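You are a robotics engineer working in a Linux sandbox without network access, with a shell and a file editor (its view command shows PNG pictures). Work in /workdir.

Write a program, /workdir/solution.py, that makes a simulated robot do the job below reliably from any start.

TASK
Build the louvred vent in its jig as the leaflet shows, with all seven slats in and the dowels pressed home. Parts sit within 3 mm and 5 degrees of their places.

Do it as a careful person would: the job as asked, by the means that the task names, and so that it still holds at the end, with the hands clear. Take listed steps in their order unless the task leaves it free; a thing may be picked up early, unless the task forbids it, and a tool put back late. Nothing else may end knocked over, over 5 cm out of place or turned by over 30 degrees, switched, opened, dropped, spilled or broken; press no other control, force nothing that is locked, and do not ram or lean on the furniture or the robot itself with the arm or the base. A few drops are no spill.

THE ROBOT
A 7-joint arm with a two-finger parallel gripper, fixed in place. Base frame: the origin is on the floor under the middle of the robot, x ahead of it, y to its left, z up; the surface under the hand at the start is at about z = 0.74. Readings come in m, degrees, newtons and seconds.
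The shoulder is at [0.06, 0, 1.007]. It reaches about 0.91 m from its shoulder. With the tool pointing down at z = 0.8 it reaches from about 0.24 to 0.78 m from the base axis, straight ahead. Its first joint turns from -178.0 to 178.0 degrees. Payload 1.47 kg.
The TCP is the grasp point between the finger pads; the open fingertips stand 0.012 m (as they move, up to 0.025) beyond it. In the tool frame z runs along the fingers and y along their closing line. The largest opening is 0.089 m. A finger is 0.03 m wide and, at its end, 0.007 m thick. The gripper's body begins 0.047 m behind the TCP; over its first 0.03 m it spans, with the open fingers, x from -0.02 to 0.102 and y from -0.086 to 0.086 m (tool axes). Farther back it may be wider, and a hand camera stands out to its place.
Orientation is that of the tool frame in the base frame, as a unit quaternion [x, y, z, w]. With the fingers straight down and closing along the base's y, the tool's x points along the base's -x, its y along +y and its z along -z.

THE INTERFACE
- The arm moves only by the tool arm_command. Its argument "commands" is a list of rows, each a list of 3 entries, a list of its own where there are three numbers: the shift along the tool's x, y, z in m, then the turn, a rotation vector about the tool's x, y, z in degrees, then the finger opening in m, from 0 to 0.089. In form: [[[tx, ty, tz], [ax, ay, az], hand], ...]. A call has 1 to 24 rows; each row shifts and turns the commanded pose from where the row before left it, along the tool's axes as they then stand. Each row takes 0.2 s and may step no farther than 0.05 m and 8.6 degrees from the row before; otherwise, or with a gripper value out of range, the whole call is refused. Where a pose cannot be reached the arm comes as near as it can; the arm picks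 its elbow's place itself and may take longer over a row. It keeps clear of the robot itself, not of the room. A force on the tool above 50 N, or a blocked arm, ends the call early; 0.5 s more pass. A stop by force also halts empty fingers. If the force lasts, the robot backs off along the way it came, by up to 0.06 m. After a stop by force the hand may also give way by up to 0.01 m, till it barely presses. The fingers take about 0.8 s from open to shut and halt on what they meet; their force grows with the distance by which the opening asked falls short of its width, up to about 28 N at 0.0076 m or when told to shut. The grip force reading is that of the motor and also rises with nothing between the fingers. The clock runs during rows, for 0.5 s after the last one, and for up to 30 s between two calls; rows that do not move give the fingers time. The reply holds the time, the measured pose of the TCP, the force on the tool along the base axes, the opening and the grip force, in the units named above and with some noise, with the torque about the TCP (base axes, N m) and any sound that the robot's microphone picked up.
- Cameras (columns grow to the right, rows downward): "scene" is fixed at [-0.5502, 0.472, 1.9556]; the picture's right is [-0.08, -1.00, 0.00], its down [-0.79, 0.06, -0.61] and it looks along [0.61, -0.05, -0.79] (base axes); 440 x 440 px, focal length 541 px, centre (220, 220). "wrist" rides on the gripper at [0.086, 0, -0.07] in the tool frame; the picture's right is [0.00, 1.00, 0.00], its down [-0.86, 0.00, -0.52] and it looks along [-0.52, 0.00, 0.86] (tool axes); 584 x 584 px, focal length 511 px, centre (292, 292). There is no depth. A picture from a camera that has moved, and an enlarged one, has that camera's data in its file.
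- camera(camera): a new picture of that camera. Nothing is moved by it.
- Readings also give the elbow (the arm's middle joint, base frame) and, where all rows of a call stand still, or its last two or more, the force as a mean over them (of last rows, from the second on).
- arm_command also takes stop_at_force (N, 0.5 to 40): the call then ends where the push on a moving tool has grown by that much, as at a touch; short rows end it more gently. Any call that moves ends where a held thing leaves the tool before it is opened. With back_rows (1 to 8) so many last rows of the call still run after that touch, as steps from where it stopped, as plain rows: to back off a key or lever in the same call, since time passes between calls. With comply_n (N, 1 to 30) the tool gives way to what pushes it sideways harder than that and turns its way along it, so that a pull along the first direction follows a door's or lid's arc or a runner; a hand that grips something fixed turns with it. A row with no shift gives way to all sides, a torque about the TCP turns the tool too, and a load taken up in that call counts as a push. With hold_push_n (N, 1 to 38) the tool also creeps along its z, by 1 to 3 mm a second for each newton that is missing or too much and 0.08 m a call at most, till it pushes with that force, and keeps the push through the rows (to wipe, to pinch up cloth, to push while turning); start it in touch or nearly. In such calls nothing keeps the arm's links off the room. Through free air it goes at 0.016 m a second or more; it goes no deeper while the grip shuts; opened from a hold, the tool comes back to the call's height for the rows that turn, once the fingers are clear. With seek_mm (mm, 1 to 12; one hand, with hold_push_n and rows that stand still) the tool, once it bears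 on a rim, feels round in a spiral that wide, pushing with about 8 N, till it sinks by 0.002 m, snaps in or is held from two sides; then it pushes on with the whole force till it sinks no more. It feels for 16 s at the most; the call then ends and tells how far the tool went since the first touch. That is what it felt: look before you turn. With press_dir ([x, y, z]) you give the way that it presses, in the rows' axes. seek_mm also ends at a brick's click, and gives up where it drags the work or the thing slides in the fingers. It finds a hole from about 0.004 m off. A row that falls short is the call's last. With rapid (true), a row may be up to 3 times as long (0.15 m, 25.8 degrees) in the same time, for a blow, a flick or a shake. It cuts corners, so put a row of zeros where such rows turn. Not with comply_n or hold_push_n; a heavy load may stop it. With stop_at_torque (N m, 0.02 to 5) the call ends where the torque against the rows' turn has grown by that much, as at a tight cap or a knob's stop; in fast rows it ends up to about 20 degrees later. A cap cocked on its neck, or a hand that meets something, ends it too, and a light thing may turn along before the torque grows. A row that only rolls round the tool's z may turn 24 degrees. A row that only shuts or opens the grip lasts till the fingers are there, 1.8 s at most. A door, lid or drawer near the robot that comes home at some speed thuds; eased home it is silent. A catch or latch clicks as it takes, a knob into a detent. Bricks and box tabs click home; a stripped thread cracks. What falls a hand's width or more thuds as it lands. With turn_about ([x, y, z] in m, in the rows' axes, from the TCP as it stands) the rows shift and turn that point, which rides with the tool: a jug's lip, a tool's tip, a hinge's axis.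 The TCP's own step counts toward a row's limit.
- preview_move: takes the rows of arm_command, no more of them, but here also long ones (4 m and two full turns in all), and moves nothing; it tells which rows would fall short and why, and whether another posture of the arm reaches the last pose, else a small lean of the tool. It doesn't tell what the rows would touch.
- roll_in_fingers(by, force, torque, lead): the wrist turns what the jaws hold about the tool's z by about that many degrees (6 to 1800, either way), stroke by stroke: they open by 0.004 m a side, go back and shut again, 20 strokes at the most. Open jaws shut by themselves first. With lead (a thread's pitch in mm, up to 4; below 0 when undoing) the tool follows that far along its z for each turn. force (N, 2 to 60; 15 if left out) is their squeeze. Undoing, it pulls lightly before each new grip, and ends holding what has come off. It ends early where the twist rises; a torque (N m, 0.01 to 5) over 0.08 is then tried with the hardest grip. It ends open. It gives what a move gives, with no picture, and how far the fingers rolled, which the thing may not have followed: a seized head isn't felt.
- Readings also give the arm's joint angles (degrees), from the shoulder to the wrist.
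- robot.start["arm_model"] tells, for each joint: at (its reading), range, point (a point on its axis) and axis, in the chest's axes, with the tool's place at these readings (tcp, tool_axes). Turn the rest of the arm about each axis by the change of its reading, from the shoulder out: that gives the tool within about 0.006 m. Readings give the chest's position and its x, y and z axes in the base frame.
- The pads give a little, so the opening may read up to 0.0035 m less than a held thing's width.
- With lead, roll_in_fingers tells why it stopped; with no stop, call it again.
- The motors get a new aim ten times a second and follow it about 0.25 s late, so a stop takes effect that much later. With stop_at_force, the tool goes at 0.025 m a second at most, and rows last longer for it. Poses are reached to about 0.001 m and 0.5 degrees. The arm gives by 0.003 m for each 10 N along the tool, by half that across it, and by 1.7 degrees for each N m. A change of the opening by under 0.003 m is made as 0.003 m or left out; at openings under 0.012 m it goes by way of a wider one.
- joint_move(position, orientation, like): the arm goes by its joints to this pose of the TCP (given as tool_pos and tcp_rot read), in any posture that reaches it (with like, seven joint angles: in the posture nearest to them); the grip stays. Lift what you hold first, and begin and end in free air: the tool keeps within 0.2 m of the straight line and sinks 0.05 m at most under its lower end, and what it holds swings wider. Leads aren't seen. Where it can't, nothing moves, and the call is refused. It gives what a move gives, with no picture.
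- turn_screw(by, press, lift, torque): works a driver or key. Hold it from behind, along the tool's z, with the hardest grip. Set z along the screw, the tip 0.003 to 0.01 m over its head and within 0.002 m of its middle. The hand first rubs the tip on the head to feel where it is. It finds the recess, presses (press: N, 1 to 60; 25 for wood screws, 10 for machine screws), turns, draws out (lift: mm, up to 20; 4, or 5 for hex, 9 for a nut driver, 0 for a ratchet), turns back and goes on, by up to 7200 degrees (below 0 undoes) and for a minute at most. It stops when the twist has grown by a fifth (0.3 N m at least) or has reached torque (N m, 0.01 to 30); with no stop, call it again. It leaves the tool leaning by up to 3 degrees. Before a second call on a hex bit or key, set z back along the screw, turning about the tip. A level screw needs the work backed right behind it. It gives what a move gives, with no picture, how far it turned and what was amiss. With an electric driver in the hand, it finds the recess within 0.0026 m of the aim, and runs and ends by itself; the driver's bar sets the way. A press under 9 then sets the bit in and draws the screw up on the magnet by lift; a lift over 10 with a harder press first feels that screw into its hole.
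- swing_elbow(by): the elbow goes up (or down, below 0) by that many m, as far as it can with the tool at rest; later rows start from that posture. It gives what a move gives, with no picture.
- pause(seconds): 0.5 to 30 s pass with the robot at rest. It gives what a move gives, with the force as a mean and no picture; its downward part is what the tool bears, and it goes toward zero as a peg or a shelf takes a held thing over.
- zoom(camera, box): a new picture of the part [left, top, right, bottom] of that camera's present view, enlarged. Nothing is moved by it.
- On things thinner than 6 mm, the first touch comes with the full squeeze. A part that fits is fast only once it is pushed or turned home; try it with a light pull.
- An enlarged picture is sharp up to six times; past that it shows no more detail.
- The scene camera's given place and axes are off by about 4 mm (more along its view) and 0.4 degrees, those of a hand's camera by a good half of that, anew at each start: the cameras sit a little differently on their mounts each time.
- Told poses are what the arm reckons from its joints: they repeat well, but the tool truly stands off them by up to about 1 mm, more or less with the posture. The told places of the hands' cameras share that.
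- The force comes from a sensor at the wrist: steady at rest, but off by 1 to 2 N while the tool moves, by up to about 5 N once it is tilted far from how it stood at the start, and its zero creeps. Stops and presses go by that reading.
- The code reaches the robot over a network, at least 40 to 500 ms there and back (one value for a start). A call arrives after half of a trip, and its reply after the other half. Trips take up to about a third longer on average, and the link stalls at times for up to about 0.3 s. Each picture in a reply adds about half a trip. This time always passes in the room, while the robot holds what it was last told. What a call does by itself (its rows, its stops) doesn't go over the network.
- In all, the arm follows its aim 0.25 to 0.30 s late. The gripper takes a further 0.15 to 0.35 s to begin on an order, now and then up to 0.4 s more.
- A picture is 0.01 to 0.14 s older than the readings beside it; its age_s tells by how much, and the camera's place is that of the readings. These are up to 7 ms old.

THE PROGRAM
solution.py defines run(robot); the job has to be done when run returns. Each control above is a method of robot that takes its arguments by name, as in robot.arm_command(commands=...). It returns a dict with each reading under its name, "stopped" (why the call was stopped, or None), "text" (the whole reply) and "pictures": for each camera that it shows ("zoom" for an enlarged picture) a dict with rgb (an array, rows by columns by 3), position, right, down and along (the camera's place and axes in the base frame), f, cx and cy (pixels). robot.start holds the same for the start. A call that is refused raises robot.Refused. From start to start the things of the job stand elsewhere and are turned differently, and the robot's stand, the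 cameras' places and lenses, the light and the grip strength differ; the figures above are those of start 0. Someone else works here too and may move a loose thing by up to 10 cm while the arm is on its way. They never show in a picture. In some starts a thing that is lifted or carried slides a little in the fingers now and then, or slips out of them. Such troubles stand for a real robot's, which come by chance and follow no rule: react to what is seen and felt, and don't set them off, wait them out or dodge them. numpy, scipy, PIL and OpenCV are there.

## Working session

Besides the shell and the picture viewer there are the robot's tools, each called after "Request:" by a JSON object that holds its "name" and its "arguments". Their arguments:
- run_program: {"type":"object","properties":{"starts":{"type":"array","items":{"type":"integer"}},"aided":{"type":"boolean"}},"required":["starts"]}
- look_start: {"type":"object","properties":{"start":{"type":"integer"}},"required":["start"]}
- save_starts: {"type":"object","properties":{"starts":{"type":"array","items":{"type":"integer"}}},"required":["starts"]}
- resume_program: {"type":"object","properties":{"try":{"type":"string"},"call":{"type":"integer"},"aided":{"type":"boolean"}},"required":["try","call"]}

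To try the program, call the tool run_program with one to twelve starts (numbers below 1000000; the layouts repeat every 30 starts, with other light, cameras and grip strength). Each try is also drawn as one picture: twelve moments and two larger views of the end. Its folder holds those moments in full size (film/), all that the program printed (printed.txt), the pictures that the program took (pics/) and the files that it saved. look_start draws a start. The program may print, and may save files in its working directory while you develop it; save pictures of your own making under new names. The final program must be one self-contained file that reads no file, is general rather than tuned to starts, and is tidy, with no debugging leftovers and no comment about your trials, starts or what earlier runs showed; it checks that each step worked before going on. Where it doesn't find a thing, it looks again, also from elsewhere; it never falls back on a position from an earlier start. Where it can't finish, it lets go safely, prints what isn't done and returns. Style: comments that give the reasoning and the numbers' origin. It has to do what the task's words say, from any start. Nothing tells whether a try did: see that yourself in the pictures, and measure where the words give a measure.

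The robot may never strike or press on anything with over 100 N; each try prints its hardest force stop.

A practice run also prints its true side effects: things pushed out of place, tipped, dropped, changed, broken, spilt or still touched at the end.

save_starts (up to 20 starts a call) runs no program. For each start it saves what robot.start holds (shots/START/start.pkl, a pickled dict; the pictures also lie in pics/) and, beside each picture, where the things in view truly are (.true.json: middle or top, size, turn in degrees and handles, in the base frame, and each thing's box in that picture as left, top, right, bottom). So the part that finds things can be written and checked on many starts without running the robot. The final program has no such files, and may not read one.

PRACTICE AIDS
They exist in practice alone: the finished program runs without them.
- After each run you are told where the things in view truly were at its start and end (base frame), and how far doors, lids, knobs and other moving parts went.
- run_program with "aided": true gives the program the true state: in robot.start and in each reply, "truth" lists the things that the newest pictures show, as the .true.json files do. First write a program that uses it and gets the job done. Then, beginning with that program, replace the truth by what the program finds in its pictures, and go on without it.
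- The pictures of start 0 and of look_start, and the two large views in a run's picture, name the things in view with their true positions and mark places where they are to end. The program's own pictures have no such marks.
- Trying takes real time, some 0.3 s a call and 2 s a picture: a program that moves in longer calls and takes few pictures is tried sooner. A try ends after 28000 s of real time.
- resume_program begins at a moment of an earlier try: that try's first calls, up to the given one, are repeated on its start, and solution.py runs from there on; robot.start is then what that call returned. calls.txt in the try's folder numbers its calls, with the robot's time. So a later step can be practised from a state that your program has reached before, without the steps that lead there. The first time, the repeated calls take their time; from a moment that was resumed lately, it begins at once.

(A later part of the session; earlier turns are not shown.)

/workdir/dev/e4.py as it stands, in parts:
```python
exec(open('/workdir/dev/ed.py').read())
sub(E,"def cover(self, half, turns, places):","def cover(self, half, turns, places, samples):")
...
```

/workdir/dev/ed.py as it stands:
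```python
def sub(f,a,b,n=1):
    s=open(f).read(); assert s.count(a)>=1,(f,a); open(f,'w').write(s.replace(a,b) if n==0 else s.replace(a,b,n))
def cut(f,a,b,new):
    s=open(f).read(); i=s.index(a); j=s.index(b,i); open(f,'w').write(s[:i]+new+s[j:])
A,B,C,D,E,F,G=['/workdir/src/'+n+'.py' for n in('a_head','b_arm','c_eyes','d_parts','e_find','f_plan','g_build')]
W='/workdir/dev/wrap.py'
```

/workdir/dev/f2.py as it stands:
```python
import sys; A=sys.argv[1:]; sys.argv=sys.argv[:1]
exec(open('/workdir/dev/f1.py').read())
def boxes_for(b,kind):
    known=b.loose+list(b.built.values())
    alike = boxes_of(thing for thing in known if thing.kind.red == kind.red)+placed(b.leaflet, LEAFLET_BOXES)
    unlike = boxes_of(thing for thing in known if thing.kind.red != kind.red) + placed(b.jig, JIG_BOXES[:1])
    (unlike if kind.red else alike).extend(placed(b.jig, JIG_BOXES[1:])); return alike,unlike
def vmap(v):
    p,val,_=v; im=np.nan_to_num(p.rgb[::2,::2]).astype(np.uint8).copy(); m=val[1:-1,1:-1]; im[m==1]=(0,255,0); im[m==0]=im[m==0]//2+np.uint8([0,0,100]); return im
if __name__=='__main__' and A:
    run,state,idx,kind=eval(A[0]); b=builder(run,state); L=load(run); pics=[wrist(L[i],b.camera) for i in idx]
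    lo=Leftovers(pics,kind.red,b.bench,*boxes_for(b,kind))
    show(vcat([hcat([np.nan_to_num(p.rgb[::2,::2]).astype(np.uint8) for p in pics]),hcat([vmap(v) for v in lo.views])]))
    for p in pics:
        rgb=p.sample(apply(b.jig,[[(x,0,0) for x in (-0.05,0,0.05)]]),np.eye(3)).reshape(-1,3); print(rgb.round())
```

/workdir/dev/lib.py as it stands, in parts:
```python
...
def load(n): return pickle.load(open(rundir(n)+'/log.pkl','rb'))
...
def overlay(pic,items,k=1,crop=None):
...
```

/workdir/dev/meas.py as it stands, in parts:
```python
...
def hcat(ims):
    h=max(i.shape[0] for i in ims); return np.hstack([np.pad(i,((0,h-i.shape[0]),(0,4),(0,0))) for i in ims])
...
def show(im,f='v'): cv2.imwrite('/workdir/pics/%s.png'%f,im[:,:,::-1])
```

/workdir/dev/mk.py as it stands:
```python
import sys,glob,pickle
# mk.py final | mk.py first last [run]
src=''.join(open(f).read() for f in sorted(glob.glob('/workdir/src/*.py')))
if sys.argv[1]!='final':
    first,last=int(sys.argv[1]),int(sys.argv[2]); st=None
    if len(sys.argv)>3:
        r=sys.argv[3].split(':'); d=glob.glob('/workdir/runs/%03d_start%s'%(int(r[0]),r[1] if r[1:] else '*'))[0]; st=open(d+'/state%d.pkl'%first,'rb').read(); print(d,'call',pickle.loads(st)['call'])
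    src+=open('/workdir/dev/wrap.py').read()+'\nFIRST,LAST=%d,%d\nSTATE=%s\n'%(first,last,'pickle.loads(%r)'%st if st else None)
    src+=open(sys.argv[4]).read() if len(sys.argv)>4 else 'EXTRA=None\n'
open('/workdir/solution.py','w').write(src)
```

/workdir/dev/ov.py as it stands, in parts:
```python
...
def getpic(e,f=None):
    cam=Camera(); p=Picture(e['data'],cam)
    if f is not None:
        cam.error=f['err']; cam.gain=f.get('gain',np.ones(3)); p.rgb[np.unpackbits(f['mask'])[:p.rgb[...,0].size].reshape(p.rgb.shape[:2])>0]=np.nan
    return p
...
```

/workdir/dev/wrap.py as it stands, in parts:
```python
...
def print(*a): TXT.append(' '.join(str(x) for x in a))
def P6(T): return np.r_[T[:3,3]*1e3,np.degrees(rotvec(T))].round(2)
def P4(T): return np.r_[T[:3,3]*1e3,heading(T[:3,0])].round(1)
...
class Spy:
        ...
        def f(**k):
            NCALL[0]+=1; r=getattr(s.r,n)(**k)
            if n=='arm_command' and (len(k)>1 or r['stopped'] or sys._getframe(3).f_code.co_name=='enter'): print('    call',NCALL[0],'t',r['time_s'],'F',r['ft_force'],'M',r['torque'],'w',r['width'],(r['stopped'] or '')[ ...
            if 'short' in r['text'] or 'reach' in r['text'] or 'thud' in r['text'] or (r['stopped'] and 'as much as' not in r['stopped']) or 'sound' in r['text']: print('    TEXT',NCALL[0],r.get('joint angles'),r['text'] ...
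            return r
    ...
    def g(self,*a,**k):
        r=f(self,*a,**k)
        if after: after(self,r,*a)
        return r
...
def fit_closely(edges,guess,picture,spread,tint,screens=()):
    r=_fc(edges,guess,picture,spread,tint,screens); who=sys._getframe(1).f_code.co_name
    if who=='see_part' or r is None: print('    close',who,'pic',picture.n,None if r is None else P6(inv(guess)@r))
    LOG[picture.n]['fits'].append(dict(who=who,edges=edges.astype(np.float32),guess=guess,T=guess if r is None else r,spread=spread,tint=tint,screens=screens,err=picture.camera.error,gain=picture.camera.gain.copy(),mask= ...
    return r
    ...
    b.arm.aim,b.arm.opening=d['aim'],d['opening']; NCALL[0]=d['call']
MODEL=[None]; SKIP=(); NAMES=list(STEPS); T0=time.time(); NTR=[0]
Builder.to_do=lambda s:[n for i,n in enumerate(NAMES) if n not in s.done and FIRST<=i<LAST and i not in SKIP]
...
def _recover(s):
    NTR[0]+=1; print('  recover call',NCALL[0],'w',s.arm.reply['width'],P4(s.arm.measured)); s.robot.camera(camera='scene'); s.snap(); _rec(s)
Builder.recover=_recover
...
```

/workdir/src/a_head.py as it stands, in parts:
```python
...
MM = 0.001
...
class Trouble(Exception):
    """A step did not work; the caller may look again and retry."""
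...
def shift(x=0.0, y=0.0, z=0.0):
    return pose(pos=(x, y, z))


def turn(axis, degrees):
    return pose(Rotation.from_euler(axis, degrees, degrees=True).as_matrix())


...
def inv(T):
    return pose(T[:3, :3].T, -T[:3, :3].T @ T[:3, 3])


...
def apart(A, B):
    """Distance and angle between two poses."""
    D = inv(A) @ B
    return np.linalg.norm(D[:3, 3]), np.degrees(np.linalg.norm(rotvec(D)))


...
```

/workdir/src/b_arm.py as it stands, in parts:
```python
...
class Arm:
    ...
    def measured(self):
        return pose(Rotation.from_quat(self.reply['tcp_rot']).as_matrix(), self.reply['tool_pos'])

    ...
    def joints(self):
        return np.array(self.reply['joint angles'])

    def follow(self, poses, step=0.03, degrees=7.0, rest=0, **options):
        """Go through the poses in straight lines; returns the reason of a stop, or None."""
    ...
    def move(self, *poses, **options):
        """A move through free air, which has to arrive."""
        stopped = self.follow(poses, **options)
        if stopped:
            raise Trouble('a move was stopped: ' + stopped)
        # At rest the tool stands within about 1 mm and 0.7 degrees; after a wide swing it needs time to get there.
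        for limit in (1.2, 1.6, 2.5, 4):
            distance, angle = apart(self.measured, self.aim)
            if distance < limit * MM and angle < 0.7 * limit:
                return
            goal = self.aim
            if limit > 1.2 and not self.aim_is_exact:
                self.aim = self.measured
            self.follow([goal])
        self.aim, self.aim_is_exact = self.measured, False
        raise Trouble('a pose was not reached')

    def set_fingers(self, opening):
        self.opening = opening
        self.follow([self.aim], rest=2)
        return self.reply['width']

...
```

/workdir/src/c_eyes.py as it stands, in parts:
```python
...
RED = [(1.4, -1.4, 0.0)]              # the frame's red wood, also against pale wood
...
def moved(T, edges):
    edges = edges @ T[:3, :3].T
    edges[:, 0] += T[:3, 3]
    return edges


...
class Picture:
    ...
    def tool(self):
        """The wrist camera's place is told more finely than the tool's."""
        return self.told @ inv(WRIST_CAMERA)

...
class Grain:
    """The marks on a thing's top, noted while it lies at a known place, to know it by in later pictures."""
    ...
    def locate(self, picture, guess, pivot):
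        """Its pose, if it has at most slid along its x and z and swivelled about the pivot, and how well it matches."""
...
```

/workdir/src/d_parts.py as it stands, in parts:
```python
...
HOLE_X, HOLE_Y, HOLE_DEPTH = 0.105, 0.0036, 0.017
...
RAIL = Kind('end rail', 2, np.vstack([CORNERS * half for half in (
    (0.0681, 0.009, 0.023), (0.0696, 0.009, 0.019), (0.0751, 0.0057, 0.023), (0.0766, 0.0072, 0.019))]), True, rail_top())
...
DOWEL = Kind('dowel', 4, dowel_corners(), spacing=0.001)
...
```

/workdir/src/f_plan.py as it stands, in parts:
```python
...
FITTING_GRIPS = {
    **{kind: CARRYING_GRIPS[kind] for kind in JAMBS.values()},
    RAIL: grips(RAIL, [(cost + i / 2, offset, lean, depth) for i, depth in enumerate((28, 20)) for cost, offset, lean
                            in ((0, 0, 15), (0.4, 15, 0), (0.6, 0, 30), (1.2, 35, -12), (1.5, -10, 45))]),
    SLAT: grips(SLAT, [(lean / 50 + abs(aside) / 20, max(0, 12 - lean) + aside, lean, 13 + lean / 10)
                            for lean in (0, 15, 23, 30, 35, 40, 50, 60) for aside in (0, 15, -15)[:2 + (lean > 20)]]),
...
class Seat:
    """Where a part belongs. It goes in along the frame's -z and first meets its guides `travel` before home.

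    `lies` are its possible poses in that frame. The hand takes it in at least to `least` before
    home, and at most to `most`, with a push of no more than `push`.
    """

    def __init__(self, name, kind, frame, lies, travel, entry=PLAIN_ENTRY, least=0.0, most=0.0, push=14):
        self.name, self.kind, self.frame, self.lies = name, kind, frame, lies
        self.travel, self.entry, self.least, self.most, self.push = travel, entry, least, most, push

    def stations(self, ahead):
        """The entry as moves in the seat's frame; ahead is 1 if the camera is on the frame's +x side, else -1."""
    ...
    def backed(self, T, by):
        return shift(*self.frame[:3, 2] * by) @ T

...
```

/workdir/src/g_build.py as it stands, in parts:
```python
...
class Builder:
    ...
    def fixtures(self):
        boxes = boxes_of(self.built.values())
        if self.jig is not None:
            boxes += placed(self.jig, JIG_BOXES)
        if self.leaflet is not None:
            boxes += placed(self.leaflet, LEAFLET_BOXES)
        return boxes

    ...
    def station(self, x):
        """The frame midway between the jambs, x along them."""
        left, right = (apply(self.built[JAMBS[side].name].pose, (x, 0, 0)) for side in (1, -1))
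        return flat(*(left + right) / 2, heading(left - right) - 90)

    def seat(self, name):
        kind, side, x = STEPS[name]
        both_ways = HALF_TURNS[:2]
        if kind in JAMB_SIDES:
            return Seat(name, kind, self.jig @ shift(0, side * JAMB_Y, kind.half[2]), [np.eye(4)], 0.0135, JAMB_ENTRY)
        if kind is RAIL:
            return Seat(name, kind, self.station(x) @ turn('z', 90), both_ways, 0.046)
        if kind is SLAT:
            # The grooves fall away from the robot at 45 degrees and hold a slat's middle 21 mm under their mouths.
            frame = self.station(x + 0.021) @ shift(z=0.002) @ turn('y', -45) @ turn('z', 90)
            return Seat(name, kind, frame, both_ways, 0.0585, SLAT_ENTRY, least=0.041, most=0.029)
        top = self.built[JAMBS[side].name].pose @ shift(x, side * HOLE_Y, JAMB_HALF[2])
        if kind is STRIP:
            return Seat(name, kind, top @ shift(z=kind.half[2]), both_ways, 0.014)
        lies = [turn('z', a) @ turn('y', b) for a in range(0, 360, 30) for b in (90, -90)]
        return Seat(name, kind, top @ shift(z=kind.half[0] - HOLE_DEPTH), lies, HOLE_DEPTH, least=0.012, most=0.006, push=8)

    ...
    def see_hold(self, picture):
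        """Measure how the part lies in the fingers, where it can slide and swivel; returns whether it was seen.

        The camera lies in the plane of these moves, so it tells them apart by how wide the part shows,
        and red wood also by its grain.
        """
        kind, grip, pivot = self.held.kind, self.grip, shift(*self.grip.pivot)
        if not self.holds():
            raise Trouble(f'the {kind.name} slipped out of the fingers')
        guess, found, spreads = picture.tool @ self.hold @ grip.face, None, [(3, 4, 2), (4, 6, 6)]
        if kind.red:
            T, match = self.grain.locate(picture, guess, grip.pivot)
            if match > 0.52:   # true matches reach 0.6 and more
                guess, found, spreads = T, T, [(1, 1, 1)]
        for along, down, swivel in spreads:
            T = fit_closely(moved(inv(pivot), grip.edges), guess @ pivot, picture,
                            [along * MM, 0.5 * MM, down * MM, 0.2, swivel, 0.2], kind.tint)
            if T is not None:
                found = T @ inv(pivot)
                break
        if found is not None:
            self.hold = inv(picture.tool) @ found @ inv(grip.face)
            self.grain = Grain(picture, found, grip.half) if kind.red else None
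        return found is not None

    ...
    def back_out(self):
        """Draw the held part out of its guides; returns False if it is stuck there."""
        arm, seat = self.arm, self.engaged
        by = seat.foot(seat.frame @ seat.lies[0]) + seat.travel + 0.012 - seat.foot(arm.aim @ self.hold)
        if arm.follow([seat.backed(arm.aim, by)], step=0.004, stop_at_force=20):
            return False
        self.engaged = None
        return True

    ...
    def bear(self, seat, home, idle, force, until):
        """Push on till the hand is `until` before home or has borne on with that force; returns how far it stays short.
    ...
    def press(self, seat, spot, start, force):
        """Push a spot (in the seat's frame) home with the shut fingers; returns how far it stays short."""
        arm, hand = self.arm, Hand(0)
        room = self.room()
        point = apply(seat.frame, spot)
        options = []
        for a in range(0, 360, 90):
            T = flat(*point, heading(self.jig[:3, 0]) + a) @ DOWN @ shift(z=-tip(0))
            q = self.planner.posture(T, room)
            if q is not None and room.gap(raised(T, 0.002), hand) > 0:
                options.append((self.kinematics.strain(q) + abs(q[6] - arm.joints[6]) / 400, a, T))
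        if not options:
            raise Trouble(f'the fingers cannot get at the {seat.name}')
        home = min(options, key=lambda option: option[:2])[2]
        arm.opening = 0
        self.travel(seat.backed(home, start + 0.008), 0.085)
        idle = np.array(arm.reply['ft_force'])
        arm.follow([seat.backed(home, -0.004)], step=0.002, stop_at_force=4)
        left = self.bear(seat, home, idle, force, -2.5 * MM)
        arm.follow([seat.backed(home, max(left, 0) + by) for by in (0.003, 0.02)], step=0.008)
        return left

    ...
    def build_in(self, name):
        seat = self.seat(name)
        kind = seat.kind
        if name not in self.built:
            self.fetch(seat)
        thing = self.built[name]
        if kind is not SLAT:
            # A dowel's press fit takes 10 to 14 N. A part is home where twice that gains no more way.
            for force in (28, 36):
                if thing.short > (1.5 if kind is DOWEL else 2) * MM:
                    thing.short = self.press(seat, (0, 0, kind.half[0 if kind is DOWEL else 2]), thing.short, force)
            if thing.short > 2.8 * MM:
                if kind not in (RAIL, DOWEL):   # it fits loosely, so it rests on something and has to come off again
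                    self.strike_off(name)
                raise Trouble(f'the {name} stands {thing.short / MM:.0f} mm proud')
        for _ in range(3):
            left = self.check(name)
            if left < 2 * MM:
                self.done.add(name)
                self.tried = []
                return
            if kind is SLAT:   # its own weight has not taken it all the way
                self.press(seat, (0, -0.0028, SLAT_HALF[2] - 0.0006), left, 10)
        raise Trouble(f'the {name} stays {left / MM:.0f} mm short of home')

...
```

View /workdir/pics/v.png

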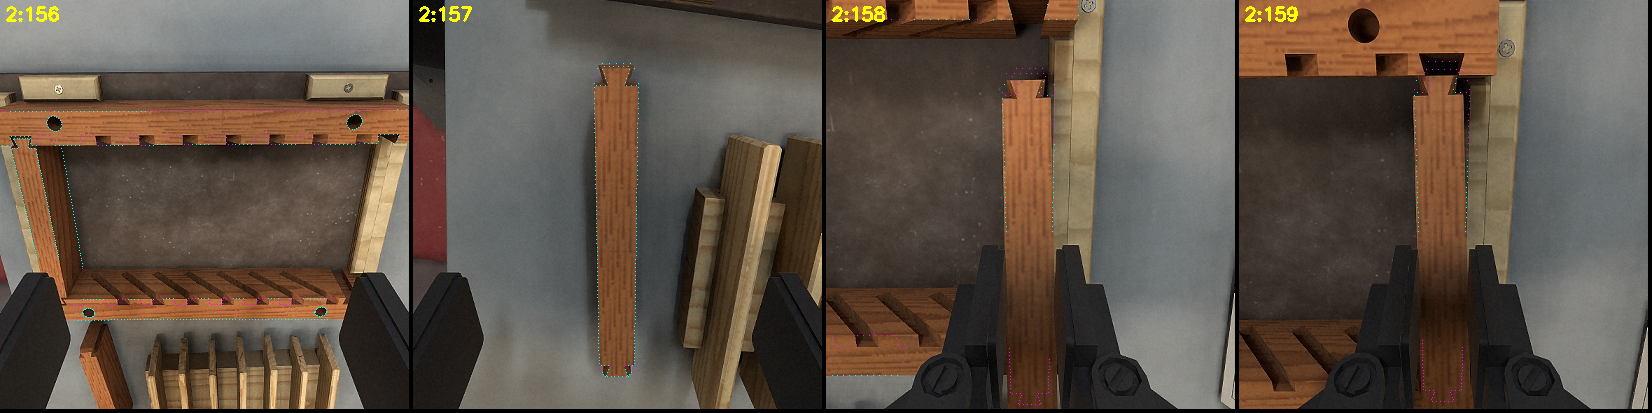

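```bash
cd /workdir && cat > /tmp/c6.py <<'EOF'
import sys; sys.argv=sys.argv[:1]
exec(open('/workdir/dev/f2.py').read())
exec(open('/workdir/dev/ov.py').read().split('if __name__')[0].split('read())')[1])
L=load('30:2'); e=L[157]; f=[f for f in e['fits'] if f['who']=='see_part'][-1]; p0=getpic(e,f)
gr=Grain(p0,f['T'],RAIL.half)
e=L[158]; f=[f for f in e['fits'] if f['who']=='see_hold'][0]; p=getpic(e,f)
grip=[g for g in FITTING_GRIPS[RAIL] if g.cost==0 and P6(g.tool)[3]>170][0]
guess=p.tool@inv(grip.tool); pv=shift(*grip.pivot); print(grip.pivot)
ims=[]
for dz in (0,-12,-24):
  for sw in (-20,-10,0,10,20):
    T,m=gr.locate(p,guess@pv@shift(z=dz*MM)@turn('y',sw)@inv(pv),grip.pivot)
    r=fit_closely(moved(inv(pv),grip.edges),T@pv,p,[MM,.5*MM,MM,.2,1,.2],RED)
    print(dz,sw,'%.2f'%m,P6(inv(guess@pv)@T@pv)[[0,2,4]],None if r is None else P6(inv(guess@pv)@r)[[0,2,4]])
EOF
OMP_NUM_THREADS=1 python /tmp/c6.py; cat runs/0[23]*/log.txt | grep "grain" | awk '{printf "%.1f\n",$2}' | sort | uniq -c;  grep -h -A1 "grain 0.[0-5]" runs/02[3-9]*/log.txt runs/030*/log.txt | grep -v "^--" | paste - - | cut -c1-140 | head -70
```

```text
[0.    0.    0.009]
0 -20 0.54 [ 28.55 -38.47  -8.36] None
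0 -10 0.56 [  1.12 -54.14 -12.14] None
0 0 0.54 [ -0.98 -47.03  -4.73] None
0 10 0.57 [ -0.02 -46.58  -6.46] None
0 20 0.52 [ -4.65 -35.81  10.65] [ -5.31 -35.78  10.69]
-12 -20 0.56 [ 27.04 -32.47  -6.69] None
-12 -10 0.49 [  3.39 -49.56 -14.56] None
-12 0 0.53 [  0.97 -47.08  -9.06] None
-12 10 0.54 [ -1.64 -42.55  -1.32] None
-12 20 0.55 [ -1.22 -39.57  -1.5 ] None
-24 -20 0.48 [ -7.84 -21.61 -10.11] None
-24 -10 0.44 [ -6.05 -19.09 -11.79] None
-24 0 0.49 [  3.12 -49.53 -15.27] None
-24 10 0.50 [  1.54 -43.46 -15.73] None
-24 20 0.54 [  3.1  -50.16 -13.88] None
      4 0.0
      1 0.4
      6 0.5
     62 0.6
     92 0.7
    165 0.8
    126 0.9
      8 1.0
    grain 0.46 [-0.33 -0.7   0.18]	    hold pic 24 True [-0.34 -0.48 -0.67  0.21]
    grain 0.56 [-2.02 -0.44  0.  ]	    hold pic 56 True [-1.61 -0.03 -0.2  -0.12]
    grain 0.56 [ 0.42 -1.02 -0.26]	    close see_hold pic 42 None
    grain 0.58 [-1.37 -0.8   0.88]	    hold pic 161 True [-1.4  -0.5  -0.48 -0.01]
    grain 0.54 [ 0.32 -0.2   0.14]	    hold pic 175 True [ 0.06  0.4   0.43 -0.04]
    grain 0.56 [-1.13 -1.02  0.74]	    hold pic 177 True [-1.11  0.88  0.39 -0.  ]
    grain 0.57 [ 0.1  -0.7   0.27]	    hold pic 243 True [-0.   -0.69 -0.49  0.04]
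    grain 0.53 [-1.27 -1.04  0.75]	    hold pic 271 True [-1.28 -0.76 -0.36 -0.02]
    grain 0.51 [-0.05 -0.46 -0.03]	    hold pic 324 True [-0.31 -0.52 -0.39  0.  ]
    grain 0.46 [-3.88 -0.46 -0.46]	    close see_hold pic 62 None
    grain 0.57 [-0.61  0.27 -1.4 ]	    hold pic 29 True [-0.   -0.1  -0.11 -1.76]
    grain 0.59 [-0.24  0.25  0.25]	    hold pic 30 True [ 0.24  0.02 -0.06 -0.19]
    grain 0.58 [0.02 0.15 0.25]	    hold pic 29 True [ 0.05 -0.02  0.01  0.01]
    grain 0.55 [ 0.12 -0.08  1.64]	    hold pic 30 True [ 0.35 -0.02  0.06  1.66]
    grain 0.58 [0.11 0.13 1.6 ]	    hold pic 32 True [0.3  0.02 0.09 1.5 ]
    grain 0.57 [0.43 0.22 1.1 ]	    hold pic 34 True [ 0.31 -0.01  0.04  1.34]
    grain 0.58 [-0.17 -0.43  0.12]	    hold pic 44 True [ 0.02  0.   -0.28 -0.19]
    grain 0.53 [ -1.59 -45.56  -4.73]	    close see_hold pic 158 None
    grain 0.44 [-1.69  0.81  0.18]	    close see_hold pic 67 None
    grain 0.57 [-0.17 -2.4  -0.95]	    close see_hold pic 86 None
    grain 0.59 [-0.67 -9.19 -0.03]	    hold pic 175 True [-0.68 -0.18 -9.1  -0.01]
    grain 0.58 [-0.39  0.17 -0.11]	    hold pic 22 True [-0.09 -0.01  0.05 -0.23]
    grain 0.56 [-0.22  0.27  0.11]	    hold pic 23 True [ 0.03  0.01  0.06 -0.11]
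    grain 0.57 [-1.1   1.15 -1.16]	    hold pic 84 True [-1.31  1.01 -0.31 -0.08]
```

```bash
cd /workdir && cat >> /tmp/c6.py <<'EOF'
T=guess@pv@shift(-5.31*MM,0,-35.78*MM)@turn('y',10.69)@inv(pv)
a=overlay(getpic(L[158],f),[(RAIL.edges,T)]); b=L[158]['data']['rgb']; c=L[152]['data']['rgb']
show(hcat([a,b,L[159]['data']['rgb']]))
EOF
sed -i 's/^for dz in (0,-12,-24):/for dz in ():/' /tmp/c6.py; OMP_NUM_THREADS=1 python /tmp/c6.py; grep -n "def overlay" -A8 dev/lib.py
```

```text
[0.    0.    0.009]
10:def overlay(pic,items,k=1,crop=None):
11-    im=u8(pic.rgb)
12-    im=cv2.resize(im,None,fx=k,fy=k,interpolation=cv2.INTER_CUBIC)
13-    for e,T in items:
14-        p=pic.profiles(moved(T,e),np.linspace(-.001,.001,5),WOOD,())[0]
15-        for u,v in (pic.pixels(p)+.5)*k-.5:
16-            if 0<=u<im.shape[1]-1 and 0<=v<im.shape[0]-1: cv2.circle(im,(int(round(u)),int(round(v))),0 if k<2 else 1,(0,255,255),-1)
17-    if crop: im=im[crop[1]*k:crop[3]*k,crop[0]*k:crop[2]*k]
18-    return np.ascontiguousarray(im)
```

View /workdir/pics/v.png

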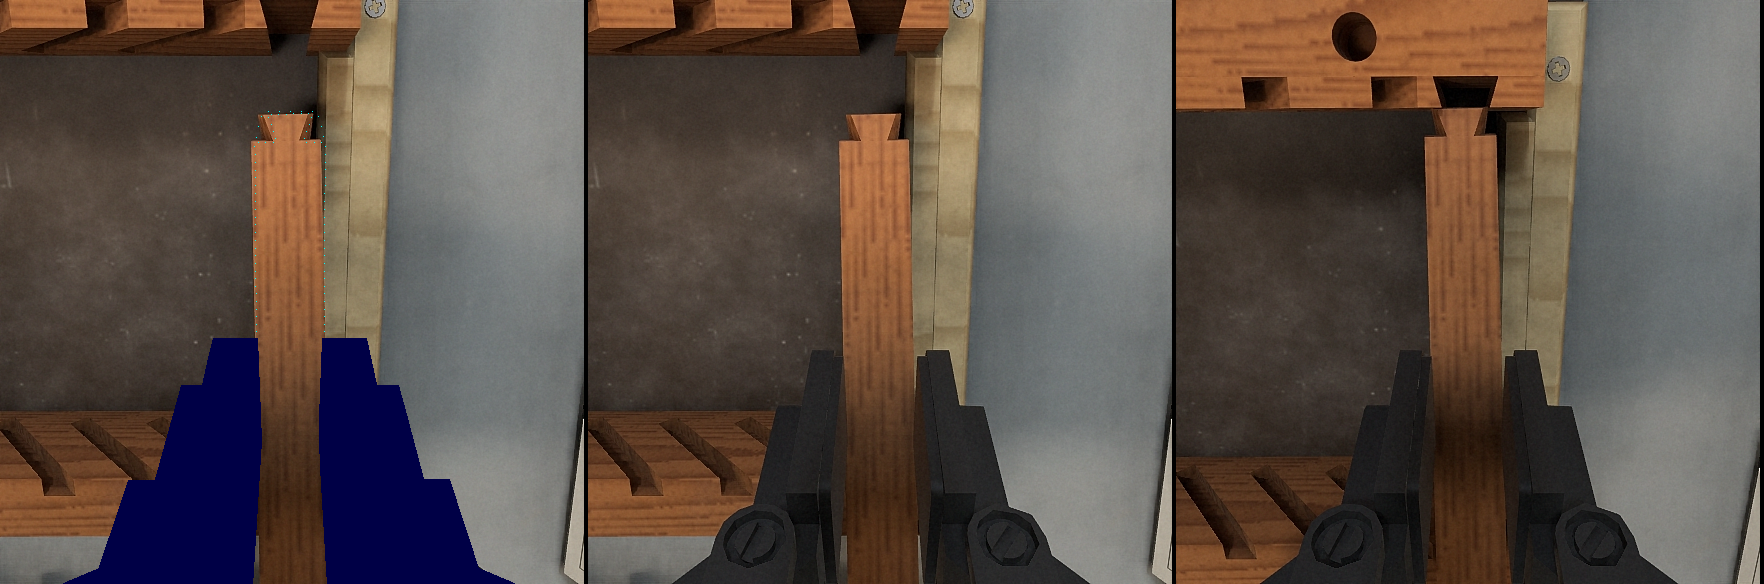

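```bash
cd /workdir && sed -n 405,520p runs/030_start11/log.txt | grep -vE "STOCK|see_frame|stopped in row [0-9]: the force|  at \[" | cut -c1-150 | head -75
```

```text
    call 412 t 845.2 F [-0.2, -0.7, -0.2] M [0.09, -0.02, 0.08] w 0.0068 
    call 413 t 846.0 F [-0.2, -0.7, -0.2] M [0.09, -0.02, 0.07] w 0.0068 
    call 414 t 851.4 F [1.0, -0.4, 2.8] M [-0.15, -0.12, 0.15] w 0.0072 
    call 415 t 852.2 F [1.2, -0.6, 2.7] M [-0.14, -0.14, 0.18] w 0.0072 
    call 416 t 854.5 F [-2.0, -0.2, 7.9] M [0.35, -0.13, 0.08] w 0.0072 
    hold pic 91 True [ 0.46 -0.12  1.74 -0.46]
    seat error 33.0 2.0 1.3
  entered True aim (-1.5, 0) drift [-0.06  0.66 -0.09 -0.07]
    fit look_into_jig pic 92 d [-0.03 -0.6   0.    0.    0.    0.02] share 0.88 n 199
    fit look_into_jig pic 92 d [-0.12 -0.31  0.    0.    0.   -0.02] share 0.92 n 250
  frame [('left jamb', array([-0.6, 81.8, 23. ,  0.1])), ('right jamb', array([ -0.6, -82.8,  23. ,   0. ]))]
    fit see_seated pic 92 d [ 0.   -0.   -3.53 -0.   -0.01  0.  ] share 0.10 n 7
    fit look_into_jig pic 93 d [-0.12  0.34  0.    0.    0.   -0.1 ] share 0.70 n 190
    fit look_into_jig pic 93 d [-0.07  0.63  0.    0.    0.   -0.1 ] share 0.97 n 218
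  frame [('left jamb', array([-0.7, 82.2, 23. , -0. ])), ('right jamb', array([ -0.6, -82.2,  23. ,  -0.1]))]
    fit see_seated pic 93 d [ 0.    0.    2.34  0.   -0.   -0.  ] share 0.19 n 14
Trouble: the slat 4 is not seen in its place.
  recover call 429 w 0.0888 [500.7 321.8 972.9  89.8]
    call 433 t 880.7 F [0.0, 0.0, 0.0] M [-0.01, 0.03, -0.03] w 0.0888 
TAKE stock pic 95 ['slat']
    leftovers 7 pics cover 0.77 (array([484.2, 263.2, 783.6, 109. ]), array([ 0.25,  0.87, -0.42]))
    leftovers 11 pics cover 6.13 (array([486.6, 262.1, 791.7, -70.1]), array([-0.33,  0.72,  0.61]))
    fit find_fallen pic 95 d [ 0.15 -0.74 -0.5   3.1  -0.83  1.1 ] share 0.92 n 1685
    fit find_fallen pic 95 d [-0.01 -0.01 -0.01  0.02 -0.02  0.01] share 0.92 n 1683
FALLEN slat [(array([486.4, 262.3, 790.8, -70. ]), array([-0.31,  0.75,  0.58]))]
STEP 7 slat 4 call 458 t 937.0 real 1575
    close see_part pic 106 [ 0.42  0.63  0.43 -0.22  0.01 -0.13]
    call 466 t 967.6 F [-0.1, -0.5, 0.6] M [0.07, 0.08, 0.04] w 0.0168 
    call 468 t 970.7 F [-1.6, -0.1, -3.0] M [0.41, 0.27, -0.04] w 0.0076 
  picked slat grip [-53.68   0.    41.87 173.87   0.    46.59] cost 1.71 w 0.0076
    call 475 t 989.9 F [0.0, -0.8, 1.3] M [0.08, 0.12, -0.05] w 0.0072 stopped in row 20: the force on the tool changed by as much as was ask
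  set down [464.   55.5 772.9  79.6]
  stage axis 2 onward True 264
    close see_part pic 107 [-1.48 -0.9   0.    0.    0.    0.02]
    call 483 t 1010.2 F [0.1, -0.6, 0.4] M [0.09, 0.03, -0.02] w 0.0164 
    call 485 t 1013.6 F [0.1, -0.4, 0.1] M [0.06, 0.01, -0.02] w 0.0068 
  picked slat grip [-12.    -0.    36.68   0.   180.     0.  ] cost 0.0 w 0.0068
    hold pic 108 True [-0.45 -0.36 -0.1   0.11]
    call 489 t 1023.3 F [-1.6, -0.5, 3.4] M [0.31, -0.04, 0.19] w 0.0068 
    call 490 t 1024.0 F [-1.4, -0.7, 3.3] M [0.31, -0.04, 0.19] w 0.0072 
    call 491 t 1024.8 F [-1.3, -0.7, 3.3] M [0.31, -0.05, 0.18] w 0.0072 
    call 492 t 1029.9 F [0.0, -0.6, 2.1] M [0.08, -0.12, -0.01] w 0.0072 stopped in row 23: the force on the tool changed by as much as was ask
    hold pic 109 True [-0.71 -0.16  1.11  0.49]
    seat error 57.8 7.5 2.0
  entered False aim (0, 0) drift [0. 0. 0. 0.]
    call 494 t 1031.4 F [0.1, -0.9, 0.1] M [0.1, 0.08, 0.08] w 0.0068 
  backed out True
    hold pic 110 True [0.09 0.08 0.17 0.22]
    call 500 t 1036.5 F [-0.4, -1.0, 3.4] M [0.23, -0.09, 0.08] w 0.0068 
    call 501 t 1037.3 F [-0.4, -1.0, 3.4] M [0.24, -0.09, 0.08] w 0.0072 
    call 502 t 1038.1 F [-0.4, -0.9, 3.4] M [0.22, -0.11, 0.07] w 0.0072 
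    call 503 t 1043.2 F [0.0, -1.0, 2.3] M [0.1, -0.07, 0.02] w 0.0072 stopped in row 22: the force on the tool changed by as much as was ask
    hold pic 111 True [-0.62 -0.09  1.28  0.54]
    seat error 58.0 7.5 2.2
  entered False aim (0, 0) drift [0. 0. 0. 0.]
    call 505 t 1044.7 F [0.0, -0.4, -0.1] M [0.05, 0.04, 0.03] w 0.0068 
  backed out True
    hold pic 112 True [0.12 0.08 0.12 0.45]
    call 511 t 1049.8 F [-0.7, -1.8, 3.4] M [0.2, -0.16, 0.09] w 0.0068 
    call 512 t 1050.6 F [-0.6, -1.6, 3.4] M [0.19, -0.15, 0.08] w 0.0072 
    call 513 t 1051.4 F [-0.5, -1.6, 3.3] M [0.21, -0.14, 0.09] w 0.0072 
    call 514 t 1056.4 F [-0.6, -1.8, 3.0] M [0.14, -0.11, 0.05] w 0.0072 stopped in row 22: the force on the tool changed by as much as was ask
    hold pic 113 True [-0.62 -0.09  1.45  0.48]
    seat error 58.5 8.3 2.1
  entered False aim (1.5, 0) drift [0. 0. 0. 0.]
    call 516 t 1057.9 F [-0.5, -0.9, -0.1] M [0.1, -0.02, 0.08] w 0.0068 
  backed out True
    hold pic 114 True [0.26 0.09 0.07 0.56]
    call 522 t 1063.1 F [-1.2, -0.4, 3.2] M [0.16, -0.1, 0.06] w 0.0068 
    call 523 t 1063.8 F [-0.3, -0.5, 3.2] M [0.18, -0.17, 0.05] w 0.0068 
    call 524 t 1064.6 F [-0.3, -0.4, 3.2] M [0.17, -0.17, 0.05] w 0.0072 
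    call 525 t 1069.6 F [-0.5, -1.4, 2.5] M [0.11, -0.11, 0.03] w 0.0072 stopped in row 22: the force on the tool changed by as much as was ask
    hold pic 115 True [-1.31 -0.08  1.18  0.79]
    seat error 58.2 7.5 2.2
  entered False aim (-1.5, 0) drift [0. 0. 0. 0.]
```

```bash
cd /workdir && cat > /tmp/e3.py <<'EOF'
exec(open('/workdir/dev/ed.py').read())
cut(B,'        # At rest the tool stands within','    def set_fingers','''        # At rest the tool stands within about 1 mm and 0.7 degrees; after a wide swing it needs time to get there.
        before = None
        for limit in (1.1, 1.2, 1.3, 1.6, 2.5, 4):
            goal, now = self.aim, self.measured
            distance, angle = apart(now, goal)
            if distance < limit * MM and angle < 0.7 * limit:
                return
            if before is not None and apart(before, now)[0] < 0.5 * MM:   # it rests, so `aim` has drifted from the robot's
                self.aim, self.aim_is_exact = now, False
            before = now
            if self.follow([goal], stop_at_force=5):
                break
        self.aim, self.aim_is_exact = self.measured, False
        raise Trouble('a pose was not reached')

''')
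sub(G,'''            if match > 0.52:   # true matches reach 0.6 and more
''','''            # True matches mostly reach 0.6. False ones reach 0.57 far off, where the grain shows small.
            if match > 0.52 + apart(T, guess)[0] / 0.2:
''')
sub(G,'''[along * MM, 0.5 * MM, down * MM, 0.2, swivel, 0.2], kind.tint)''','''[along * MM, 0.5 * MM, down * MM, 0.2, swivel, 0.2], kind.tint, self.fixtures())''')
sub(G,'''        if arm.follow([seat.backed(arm.aim, by)], step=0.004, stop_at_force=20):
            return False
''','''        # The first millimetres take the push off. After that a pull of 7 N would lift the whole frame.
        for T, force in ((seat.backed(arm.aim, 0.004), 20), (seat.backed(arm.aim, max(by, 0.005)), 5)):
            if arm.follow([T], step=0.004, stop_at_force=force):
                return False
''')
sub(G,'''        left = self.bear(seat, home, idle, force, -2.5 * MM)
''','''        left = (arm.measured[:3, 3] - home[:3, 3]) @ seat.frame[:3, 2]
        if left < seat.travel - 2 * MM:   # else it rests on the rim of its guides
            left = self.bear(seat, home, idle, force, -2.5 * MM)
''')
sub(G,'''(0, 0, kind.half[0 if kind is DOWEL else 2]), thing.short, force)''','''(0, 0, kind.half[0 if kind is DOWEL else 2]), seat.travel, force)''')
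sub(G,'''                if kind not in (RAIL, DOWEL):   # it fits loosely, so it rests on something and has to come off again
''','''                if thing.short > seat.tight:   # it rests on something and has to come off again
''')
sub(G,'''            return Seat(name, kind, self.station(x) @ turn('z', 90), both_ways, 0.046)''','''            return Seat(name, kind, self.station(x) @ turn('z', 90), both_ways, 0.046, tight=0.02)''')
sub(G,'''        return Seat(name, kind, top @ shift(z=kind.half[0] - HOLE_DEPTH), lies, HOLE_DEPTH, least=0.012, most=0.006, push=8)''','''        return Seat(name, kind, top @ shift(z=kind.half[0] - HOLE_DEPTH), lies, HOLE_DEPTH, least=0.012, most=0.006, push=8,
                    tight=0.012)''')
sub(F,'''with a push of no more than `push`.''','''with a push of no more than `push`. From `tight` before home on it may sit fast.''')
sub(F,'''least=0.0, most=0.0, push=14):''','''least=0.0, most=0.0, push=14, tight=0.0):''')
sub(F,'''        self.travel, self.entry, self.least, self.most, self.push = travel, entry, least, most, push''','''        self.travel, self.entry, self.least, self.most, self.push, self.tight = travel, entry, least, most, push, tight''')
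EOF
python /tmp/e3.py; grep -h -B3 "backed out" runs/030*/log.txt | grep "call" | awk '{print $7,$8,$9}' | head -0; grep -h "pressed, left" runs/030*/log.txt | awk '{print int($3+0.5)}' | sort -n | uniq -c; grep -h -A4 "^STEP [23] " runs/030_start30/log.txt | head -0; awk '/^STEP 2/,/^STEP 4/' runs/030_start30/log.txt | cut -c1-140
```

```text
     20 0
STEP 2 near rail call 97 t 246.1 real 312
    at [418.  105.  850.8 145.2] q [  30    0  -20  137   13   55 -143] off [-0.66  0.02 -0.13]
    close see_part pic 32 [0.76 0.15 0.   0.   0.   0.02]
    call 103 t 263.1 F [0.3, -0.1, 0.2] M [0.0, 0.03, 0.0] w 0.0285 
    call 105 t 266.6 F [0.1, 0.0, -0.5] M [0.0, 0.01, -0.01] w 0.0179 
  picked end rail grip [ -1.67   0.    23.15 178.46   0.    23.49] cost 0.0 w 0.0179
    at [272.4 248.9 858.2 134.6] q [  42  -17    0  154   22   45 -109] off [ 0.32 -0.45  0.4 ]
    grain 0.87 [ 0.14  0.46 -0.85]
    hold pic 33 True [-0.19 -0.02 -0.06 -0.45]
    fit see_frame pic 33 d [-0.34  0.42 -0.24  0.    0.    0.  ] share 0.75 n 43
    call 108 t 274.2 F [0.2, -0.1, -0.1] M [0.01, 0.02, 0.0] w 0.0179 
    call 109 t 276.5 F [0.4, 0.0, -0.3] M [0.0, 0.05, 0.01] w 0.0179 
    call 110 t 280.4 F [-0.4, -0.9, 4.3] M [-0.02, 0.14, 0.03] w 0.0179 
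    grain 0.88 [-0.06 -0.06  0.13]
    hold pic 34 True [-0.95  0.02  0.01 -0.06]
    seat error -0.1 0.5 0.4
  entered True aim (0, 0) drift [ 0.53 -0.05 -0.24  0.  ]
    at [302.4 404.4 972.4 134.9] q [ 45  -1  12 117   7  62 -82] off [ 0.56 -0.19 -0.03]
    fit look_into_jig pic 35 d [0.08 1.26 0.   0.   0.   0.09] share 0.65 n 177
    fit look_into_jig pic 35 d [0.05 0.83 0.   0.   0.   0.12] share 0.85 n 187
  frame [('left jamb', array([ 0.5, 82. , 23. ,  0. ])), ('right jamb', array([ -0.3, -81.2,  23. ,   0.1]))]
    fit see_seated pic 35 d [-0.13 -0.43 -0.23  0.    0.   -0.06] share 0.99 n 149
  checked, left -0.2
STEP 3 far rail call 115 t 287.9 real 357
    at [542.4 -31.4 850.8  76.6] q [  -9   11    0  124   21   45 -100] off [ 0.46  0.23 -0.14]
    close see_part pic 36 [-2.81 -0.31  0.    0.    0.   -0.  ]
    call 120 t 299.7 F [0.4, -0.2, 0.5] M [0.0, 0.05, 0.02] w 0.028 
    call 122 t 303.0 F [0.5, 0.0, -0.4] M [-0.02, 0.07, 0.02] w 0.0179 
  picked end rail grip [ -1.67   0.    23.15 178.46   0.    23.49] cost 0.0 w 0.0179
    at [457.3 434.6 859.5 134.6] q [ 23  31  23  96   4  55 -94] off [ 0.26 -0.88 -0.34]
    grain 0.79 [ 0.58 -0.1   0.23]
    hold pic 37 True [0.47 0.03 0.07 0.  ]
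    fit see_frame pic 37 d [ 0.04  0.12 -0.18  0.    0.    0.01] share 0.79 n 53
    call 127 t 315.0 F [0.1, -0.1, -0.2] M [0.0, 0.01, -0.01] w 0.0179 
    call 128 t 317.3 F [0.8, 0.2, -0.4] M [0.02, 0.02, 0.01] w 0.0179 
    call 129 t 321.1 F [-0.2, -0.4, 3.1] M [-0.03, 0.0, -0.02] w 0.0179 
    grain 0.89 [-0.29 -0.25  1.25]
    hold pic 38 True [-0.13 -0.01  0.44  0.71]
    seat error 0.4 1.0 0.7
  entered True aim (0, 0) drift [ 0.06 -0.11 -0.18  0.01]
    at [302.4 404.4 972.4 134.9] q [ 29  -1  27 118   7  62 -82] off [ 0.24 -0.33  0.34]
    fit look_into_jig pic 39 d [-0.72 -0.34  0.    0.    0.   -0.03] share 0.62 n 170
    fit look_into_jig pic 39 d [-0.18 -0.42  0.    0.    0.   -0.02] share 0.87 n 193
  frame [('left jamb', array([-0.2, 81.7, 23. ,  0. ])), ('right jamb', array([ -0.5, -81.6,  23. ,   0.1]))]
    fit see_seated pic 39 d [-0.18  0.2  -0.12  0.    0.    0.  ] share 0.99 n 151
  checked, left -0.1
STEP 4 slat 1 call 137 t 331.2 real 418
```

```bash
cd /workdir && python - <<'EOF'
exec(open('/workdir/dev/ed.py').read())
sub(W,"P4(s.arm.measured)); s.robot","P4(s.arm.measured),s.arm.joints.round()); s.robot")
s=open(W).read()
s=s.replace("MODEL=[None];","""_pb=Builder.put_back
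def _put_back(s):
    try: return _pb(s)
    except Trouble as t: print('    put_back failed:',t,s.arm.joints.round()); raise
Builder.put_back=_put_back
MODEL=[None];""")
open(W,'w').write(s)
EOF
rm -rf src_bak30; cp -r src src_bak30; python dev/mk.py 0 17; python -c "import solution"
```

```text
(no output)
```

Request:
{"name": "run_program", "arguments": {"starts": [2,8,11,15]}}

```text
start 2: the program ran to its end; ended at 1322 s after 624 calls; force stops 0; side effects: none; picture: runs/031_start2/film.png
truly, at the start (base frame, m): jamb middle [0.411, 0.221, 0.763], turned 172.0 degrees; end rail middle [0.283, -0.209, 0.763], turned -172.0 degrees; cover strip middle [0.41, 0.365, 0.747], turned 9.0 degrees; jamb middle [0.486, 0.516, 0.763], turned -175.0 degrees; end rail middle [0.339, -0.163, 0.763], turned 7.0 degrees; cover strip middle [0.44, 0.447, 0.747], turned 2.0 degrees; slat middle [0.585, -0.178, 0.773], turned -87.0 degrees; slat middle [0.554, -0.181, 0.773], turned -87.0 degrees; slat middle [0.523, -0.179, 0.773], turned -87.0 degrees; slat middle [0.492, -0.182, 0.773], turned -87.0 degrees; slat middle [0.461, -0.186, 0.773], turned -87.0 degrees; slat middle [0.43, -0.183, 0.773], turned -87.0 degrees; slat middle [0.399, -0.187, 0.773], turned -87.0 degrees; dowel middle [0.372, -0.345, 0.745], turned -161.0 degrees; slat block middle [0.492, -0.182, 0.752], turned -87.0 degrees; leaflet middle [0.804, 0.11, 0.873], turned -87.0 degrees
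truly, at the end (base frame, m): jamb middle [0.451, 0.142, 0.775], turned 180.0 degrees; end rail middle [0.319, 0.06, 0.775], turned 180.0 degrees; cover strip middle [0.451, 0.145, 0.805], turned 0.0 degrees; jamb middle [0.45, -0.023, 0.775], turned 180.0 degrees; end rail middle [0.581, 0.059, 0.775], turned 0.0 degrees; cover strip middle [0.449, -0.026, 0.805], turned 0.0 degrees; slat middle [0.543, 0.059, 0.777], turned 90.0 degrees; slat middle [0.512, 0.059, 0.777], turned 90.0 degrees; slat middle [0.481, 0.059, 0.777], turned 90.0 degrees; slat middle [0.45, 0.059, 0.777], turned 90.0 degrees; slat middle [0.419, 0.059, 0.777], turned 90.0 degrees; slat middle [0.388, 0.059, 0.777], turned 90.0 degrees; slat middle [0.357, 0.059, 0.777], turned 90.0 degrees; dowel middle [0.345, -0.026, 0.797], turned 1.0 degrees; dowel middle [0.555, -0.026, 0.797], turned 151.0 degrees; dowel middle [0.556, 0.145, 0.797], turned 178.0 degrees
Trouble: the left jamb is not where it was.; END call 624 t 1321.2 real 1659

start 8: the program ran to its end; ended at 1254 s after 623 calls; force stops 0; side effects: none; picture: runs/031_start8/film.png
truly, at the start (base frame, m): jamb middle [0.228, 0.526, 0.763], turned -133.0 degrees; end rail middle [0.616, 0.026, 0.763], turned 42.0 degrees; cover strip middle [0.133, 0.586, 0.747], turned 47.0 degrees; jamb middle [0.195, 0.563, 0.763], turned -135.0 degrees; end rail middle [0.491, 0.204, 0.763], turned 32.0 degrees; cover strip middle [0.105, 0.737, 0.747], turned -131.0 degrees; slat middle [0.718, 0.343, 0.773], turned -46.0 degrees; slat middle [0.697, 0.32, 0.773], turned -46.0 degrees; slat middle [0.672, 0.302, 0.773], turned -46.0 degrees; slat middle [0.651, 0.279, 0.773], turned -46.0 degrees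; slat middle [0.63, 0.256, 0.773], turned -46.0 degrees; slat middle [0.605, 0.237, 0.773], turned -46.0 degrees; slat middle [0.584, 0.215, 0.773], turned -46.0 degrees; dowel middle [0.382, 0.168, 0.745], turned 6.0 degrees; dowel middle [0.475, 0.105, 0.745], turned 167.0 degrees; dowel middle [0.574, 0.379, 0.745], turned -3.0 degrees
truly, at the end (base frame, m): jamb middle [0.323, 0.454, 0.775], turned -135.0 degrees; end rail middle [0.474, 0.488, 0.775], turned 45.0 degrees; cover strip middle [0.321, 0.457, 0.805], turned 45.0 degrees; jamb middle [0.44, 0.338, 0.775], turned -135.0 degrees; end rail middle [0.289, 0.303, 0.775], turned 45.0 degrees; cover strip middle [0.443, 0.335, 0.805], turned -135.0 degrees; slat middle [0.447, 0.462, 0.777], turned 135.0 degrees; slat middle [0.425, 0.44, 0.777], turned -45.0 degrees; slat middle [0.404, 0.418, 0.777], turned -45.0 degrees; slat middle [0.382, 0.396, 0.777], turned 135.0 degrees; slat middle [0.36, 0.374, 0.777], turned 135.0 degrees; slat middle [0.338, 0.352, 0.777], turned 135.0 degrees; slat middle [0.316, 0.33, 0.777], turned 135.0 degrees; dowel middle [0.247, 0.383, 0.797], turned 47.0 degrees; dowel middle [0.395, 0.531, 0.797], turned -139.0 degrees; dowel middle [0.368, 0.261, 0.797], turned -138.0 degrees
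Trouble: the part slipped out of the fingers.; Trouble: the part slipped out of the fingers.; END call 623 t 1253.2 real 1624

start 11: the program ran to its end; ended at 1112 s after 604 calls; force stops 0; side effects: none; picture: runs/031_start11/film.png
truly, at the start (base frame, m): jamb middle [0.481, 0.433, 0.763], turned 12.0 degrees; end rail middle [0.314, 0.176, 0.763], turned 173.0 degrees; cover strip middle [0.536, 0.619, 0.747], turned -1.0 degrees; jamb middle [0.491, 0.519, 0.763], turned -176.0 degrees; end rail middle [0.386, -0.098, 0.763], turned 178.0 degrees; cover strip middle [0.472, 0.689, 0.747], turned 179.0 degrees; slat middle [0.644, 0.021, 0.773], turned -101.0 degrees; slat middle [0.613, 0.025, 0.773], turned -101.0 degrees; slat middle [0.583, 0.035, 0.773], turned -101.0 degrees; slat middle [0.552, 0.039, 0.773], turned -101.0 degrees; slat middle [0.522, 0.043, 0.773], turned -101.0 degrees; slat middle [0.492, 0.053, 0.773], turned -101.0 degrees; slat middle [0.461, 0.057, 0.773], turned -101.0 degrees; dowel middle [0.656, -0.092, 0.745], turned 20.0 degrees; dowel middle [0.661, -0.171, 0.745], turned 13.0 degrees; dowel middle [0.739, -0.011, 0.745], turned -24.0 degrees
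truly, at the end (base frame, m): jamb middle [0.5, 0.342, 0.775], turned 180.0 degrees; end rail middle [0.369, 0.26, 0.775], turned 180.0 degrees; cover strip middle [0.501, 0.346, 0.805], turned 0.0 degrees; jamb middle [0.5, 0.177, 0.775], turned 180.0 degrees; end rail middle [0.631, 0.26, 0.775], turned 180.0 degrees; cover strip middle [0.5, 0.174, 0.805], turned -180.0 degrees; slat middle [0.593, 0.26, 0.777], turned 90.0 degrees; slat middle [0.562, 0.26, 0.777], turned 90.0 degrees; slat middle [0.531, 0.26, 0.777], turned 90.0 degrees; slat middle [0.5, 0.26, 0.777], turned 90.0 degrees; slat middle [0.469, 0.26, 0.777], turned 90.0 degrees; slat middle [0.438, 0.26, 0.777], turned 90.0 degrees; slat middle [0.407, 0.26, 0.777], turned 90.0 degrees; dowel middle [0.395, 0.346, 0.797], turned 177.0 degrees; dowel middle [0.605, 0.346, 0.797], turned -9.0 degrees; dowel middle [0.395, 0.174, 0.797], turned -179.0 degrees
Trouble: the part slipped out of the fingers.; END call 604 t 1112.3 real 1535

start 15: the program ran to its end; ended at 1180 s after 611 calls; force stops 0; side effects: none; picture: runs/031_start15/film.png
truly, at the start (base frame, m): jamb middle [0.479, 0.43, 0.763], turned 8.0 degrees; end rail middle [0.403, -0.203, 0.763], turned -179.0 degrees; cover strip middle [0.5, 0.585, 0.747], turned 1.0 degrees; jamb middle [0.476, 0.529, 0.763], turned 177.0 degrees; end rail middle [0.392, 0.019, 0.763], turned 18.0 degrees; cover strip middle [0.558, 0.695, 0.747], turned 174.0 degrees; slat middle [0.647, 0.067, 0.773], turned -81.0 degrees; slat middle [0.617, 0.06, 0.773], turned -81.0 degrees; slat middle [0.586, 0.059, 0.773], turned -81.0 degrees; slat middle [0.556, 0.052, 0.773], turned -81.0 degrees; slat middle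 [0.525, 0.045, 0.773], turned -81.0 degrees; slat middle [0.494, 0.044, 0.773], turned -81.0 degrees; slat middle [0.464, 0.037, 0.773], turned -81.0 degrees; dowel middle [0.332, 0.128, 0.745], turned -136.0 degrees; dowel middle [0.737, 0.003, 0.745], turned 136.0 degrees; dowel middle [0.741, -0.101, 0.745], turned 107.0 degrees
truly, at the end (base frame, m): jamb middle [0.5, 0.342, 0.775], turned 180.0 degrees; end rail middle [0.631, 0.26, 0.775], turned -180.0 degrees; cover strip middle [0.501, 0.346, 0.805], turned 0.0 degrees; jamb middle [0.501, 0.177, 0.775], turned -180.0 degrees; end rail middle [0.369, 0.26, 0.775], turned 0.0 degrees; cover strip middle [0.501, 0.174, 0.805], turned -180.0 degrees; slat middle [0.593, 0.259, 0.777], turned 90.0 degrees; slat middle [0.562, 0.259, 0.777], turned 90.0 degrees; slat middle [0.531, 0.259, 0.777], turned 90.0 degrees; slat middle [0.5, 0.26, 0.777], turned 90.0 degrees; slat middle [0.469, 0.26, 0.777], turned 90.0 degrees; slat middle [0.438, 0.259, 0.777], turned 90.0 degrees; slat middle [0.407, 0.26, 0.777], turned 90.0 degrees; dowel middle [0.395, 0.346, 0.797], turned 180.0 degrees; dowel middle [0.605, 0.345, 0.797], turned -144.0 degrees; dowel middle [0.396, 0.174, 0.797], turned 2.0 degrees
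Trouble: the left jamb is not where it was.; END call 611 t 1179.3 real 1533
```

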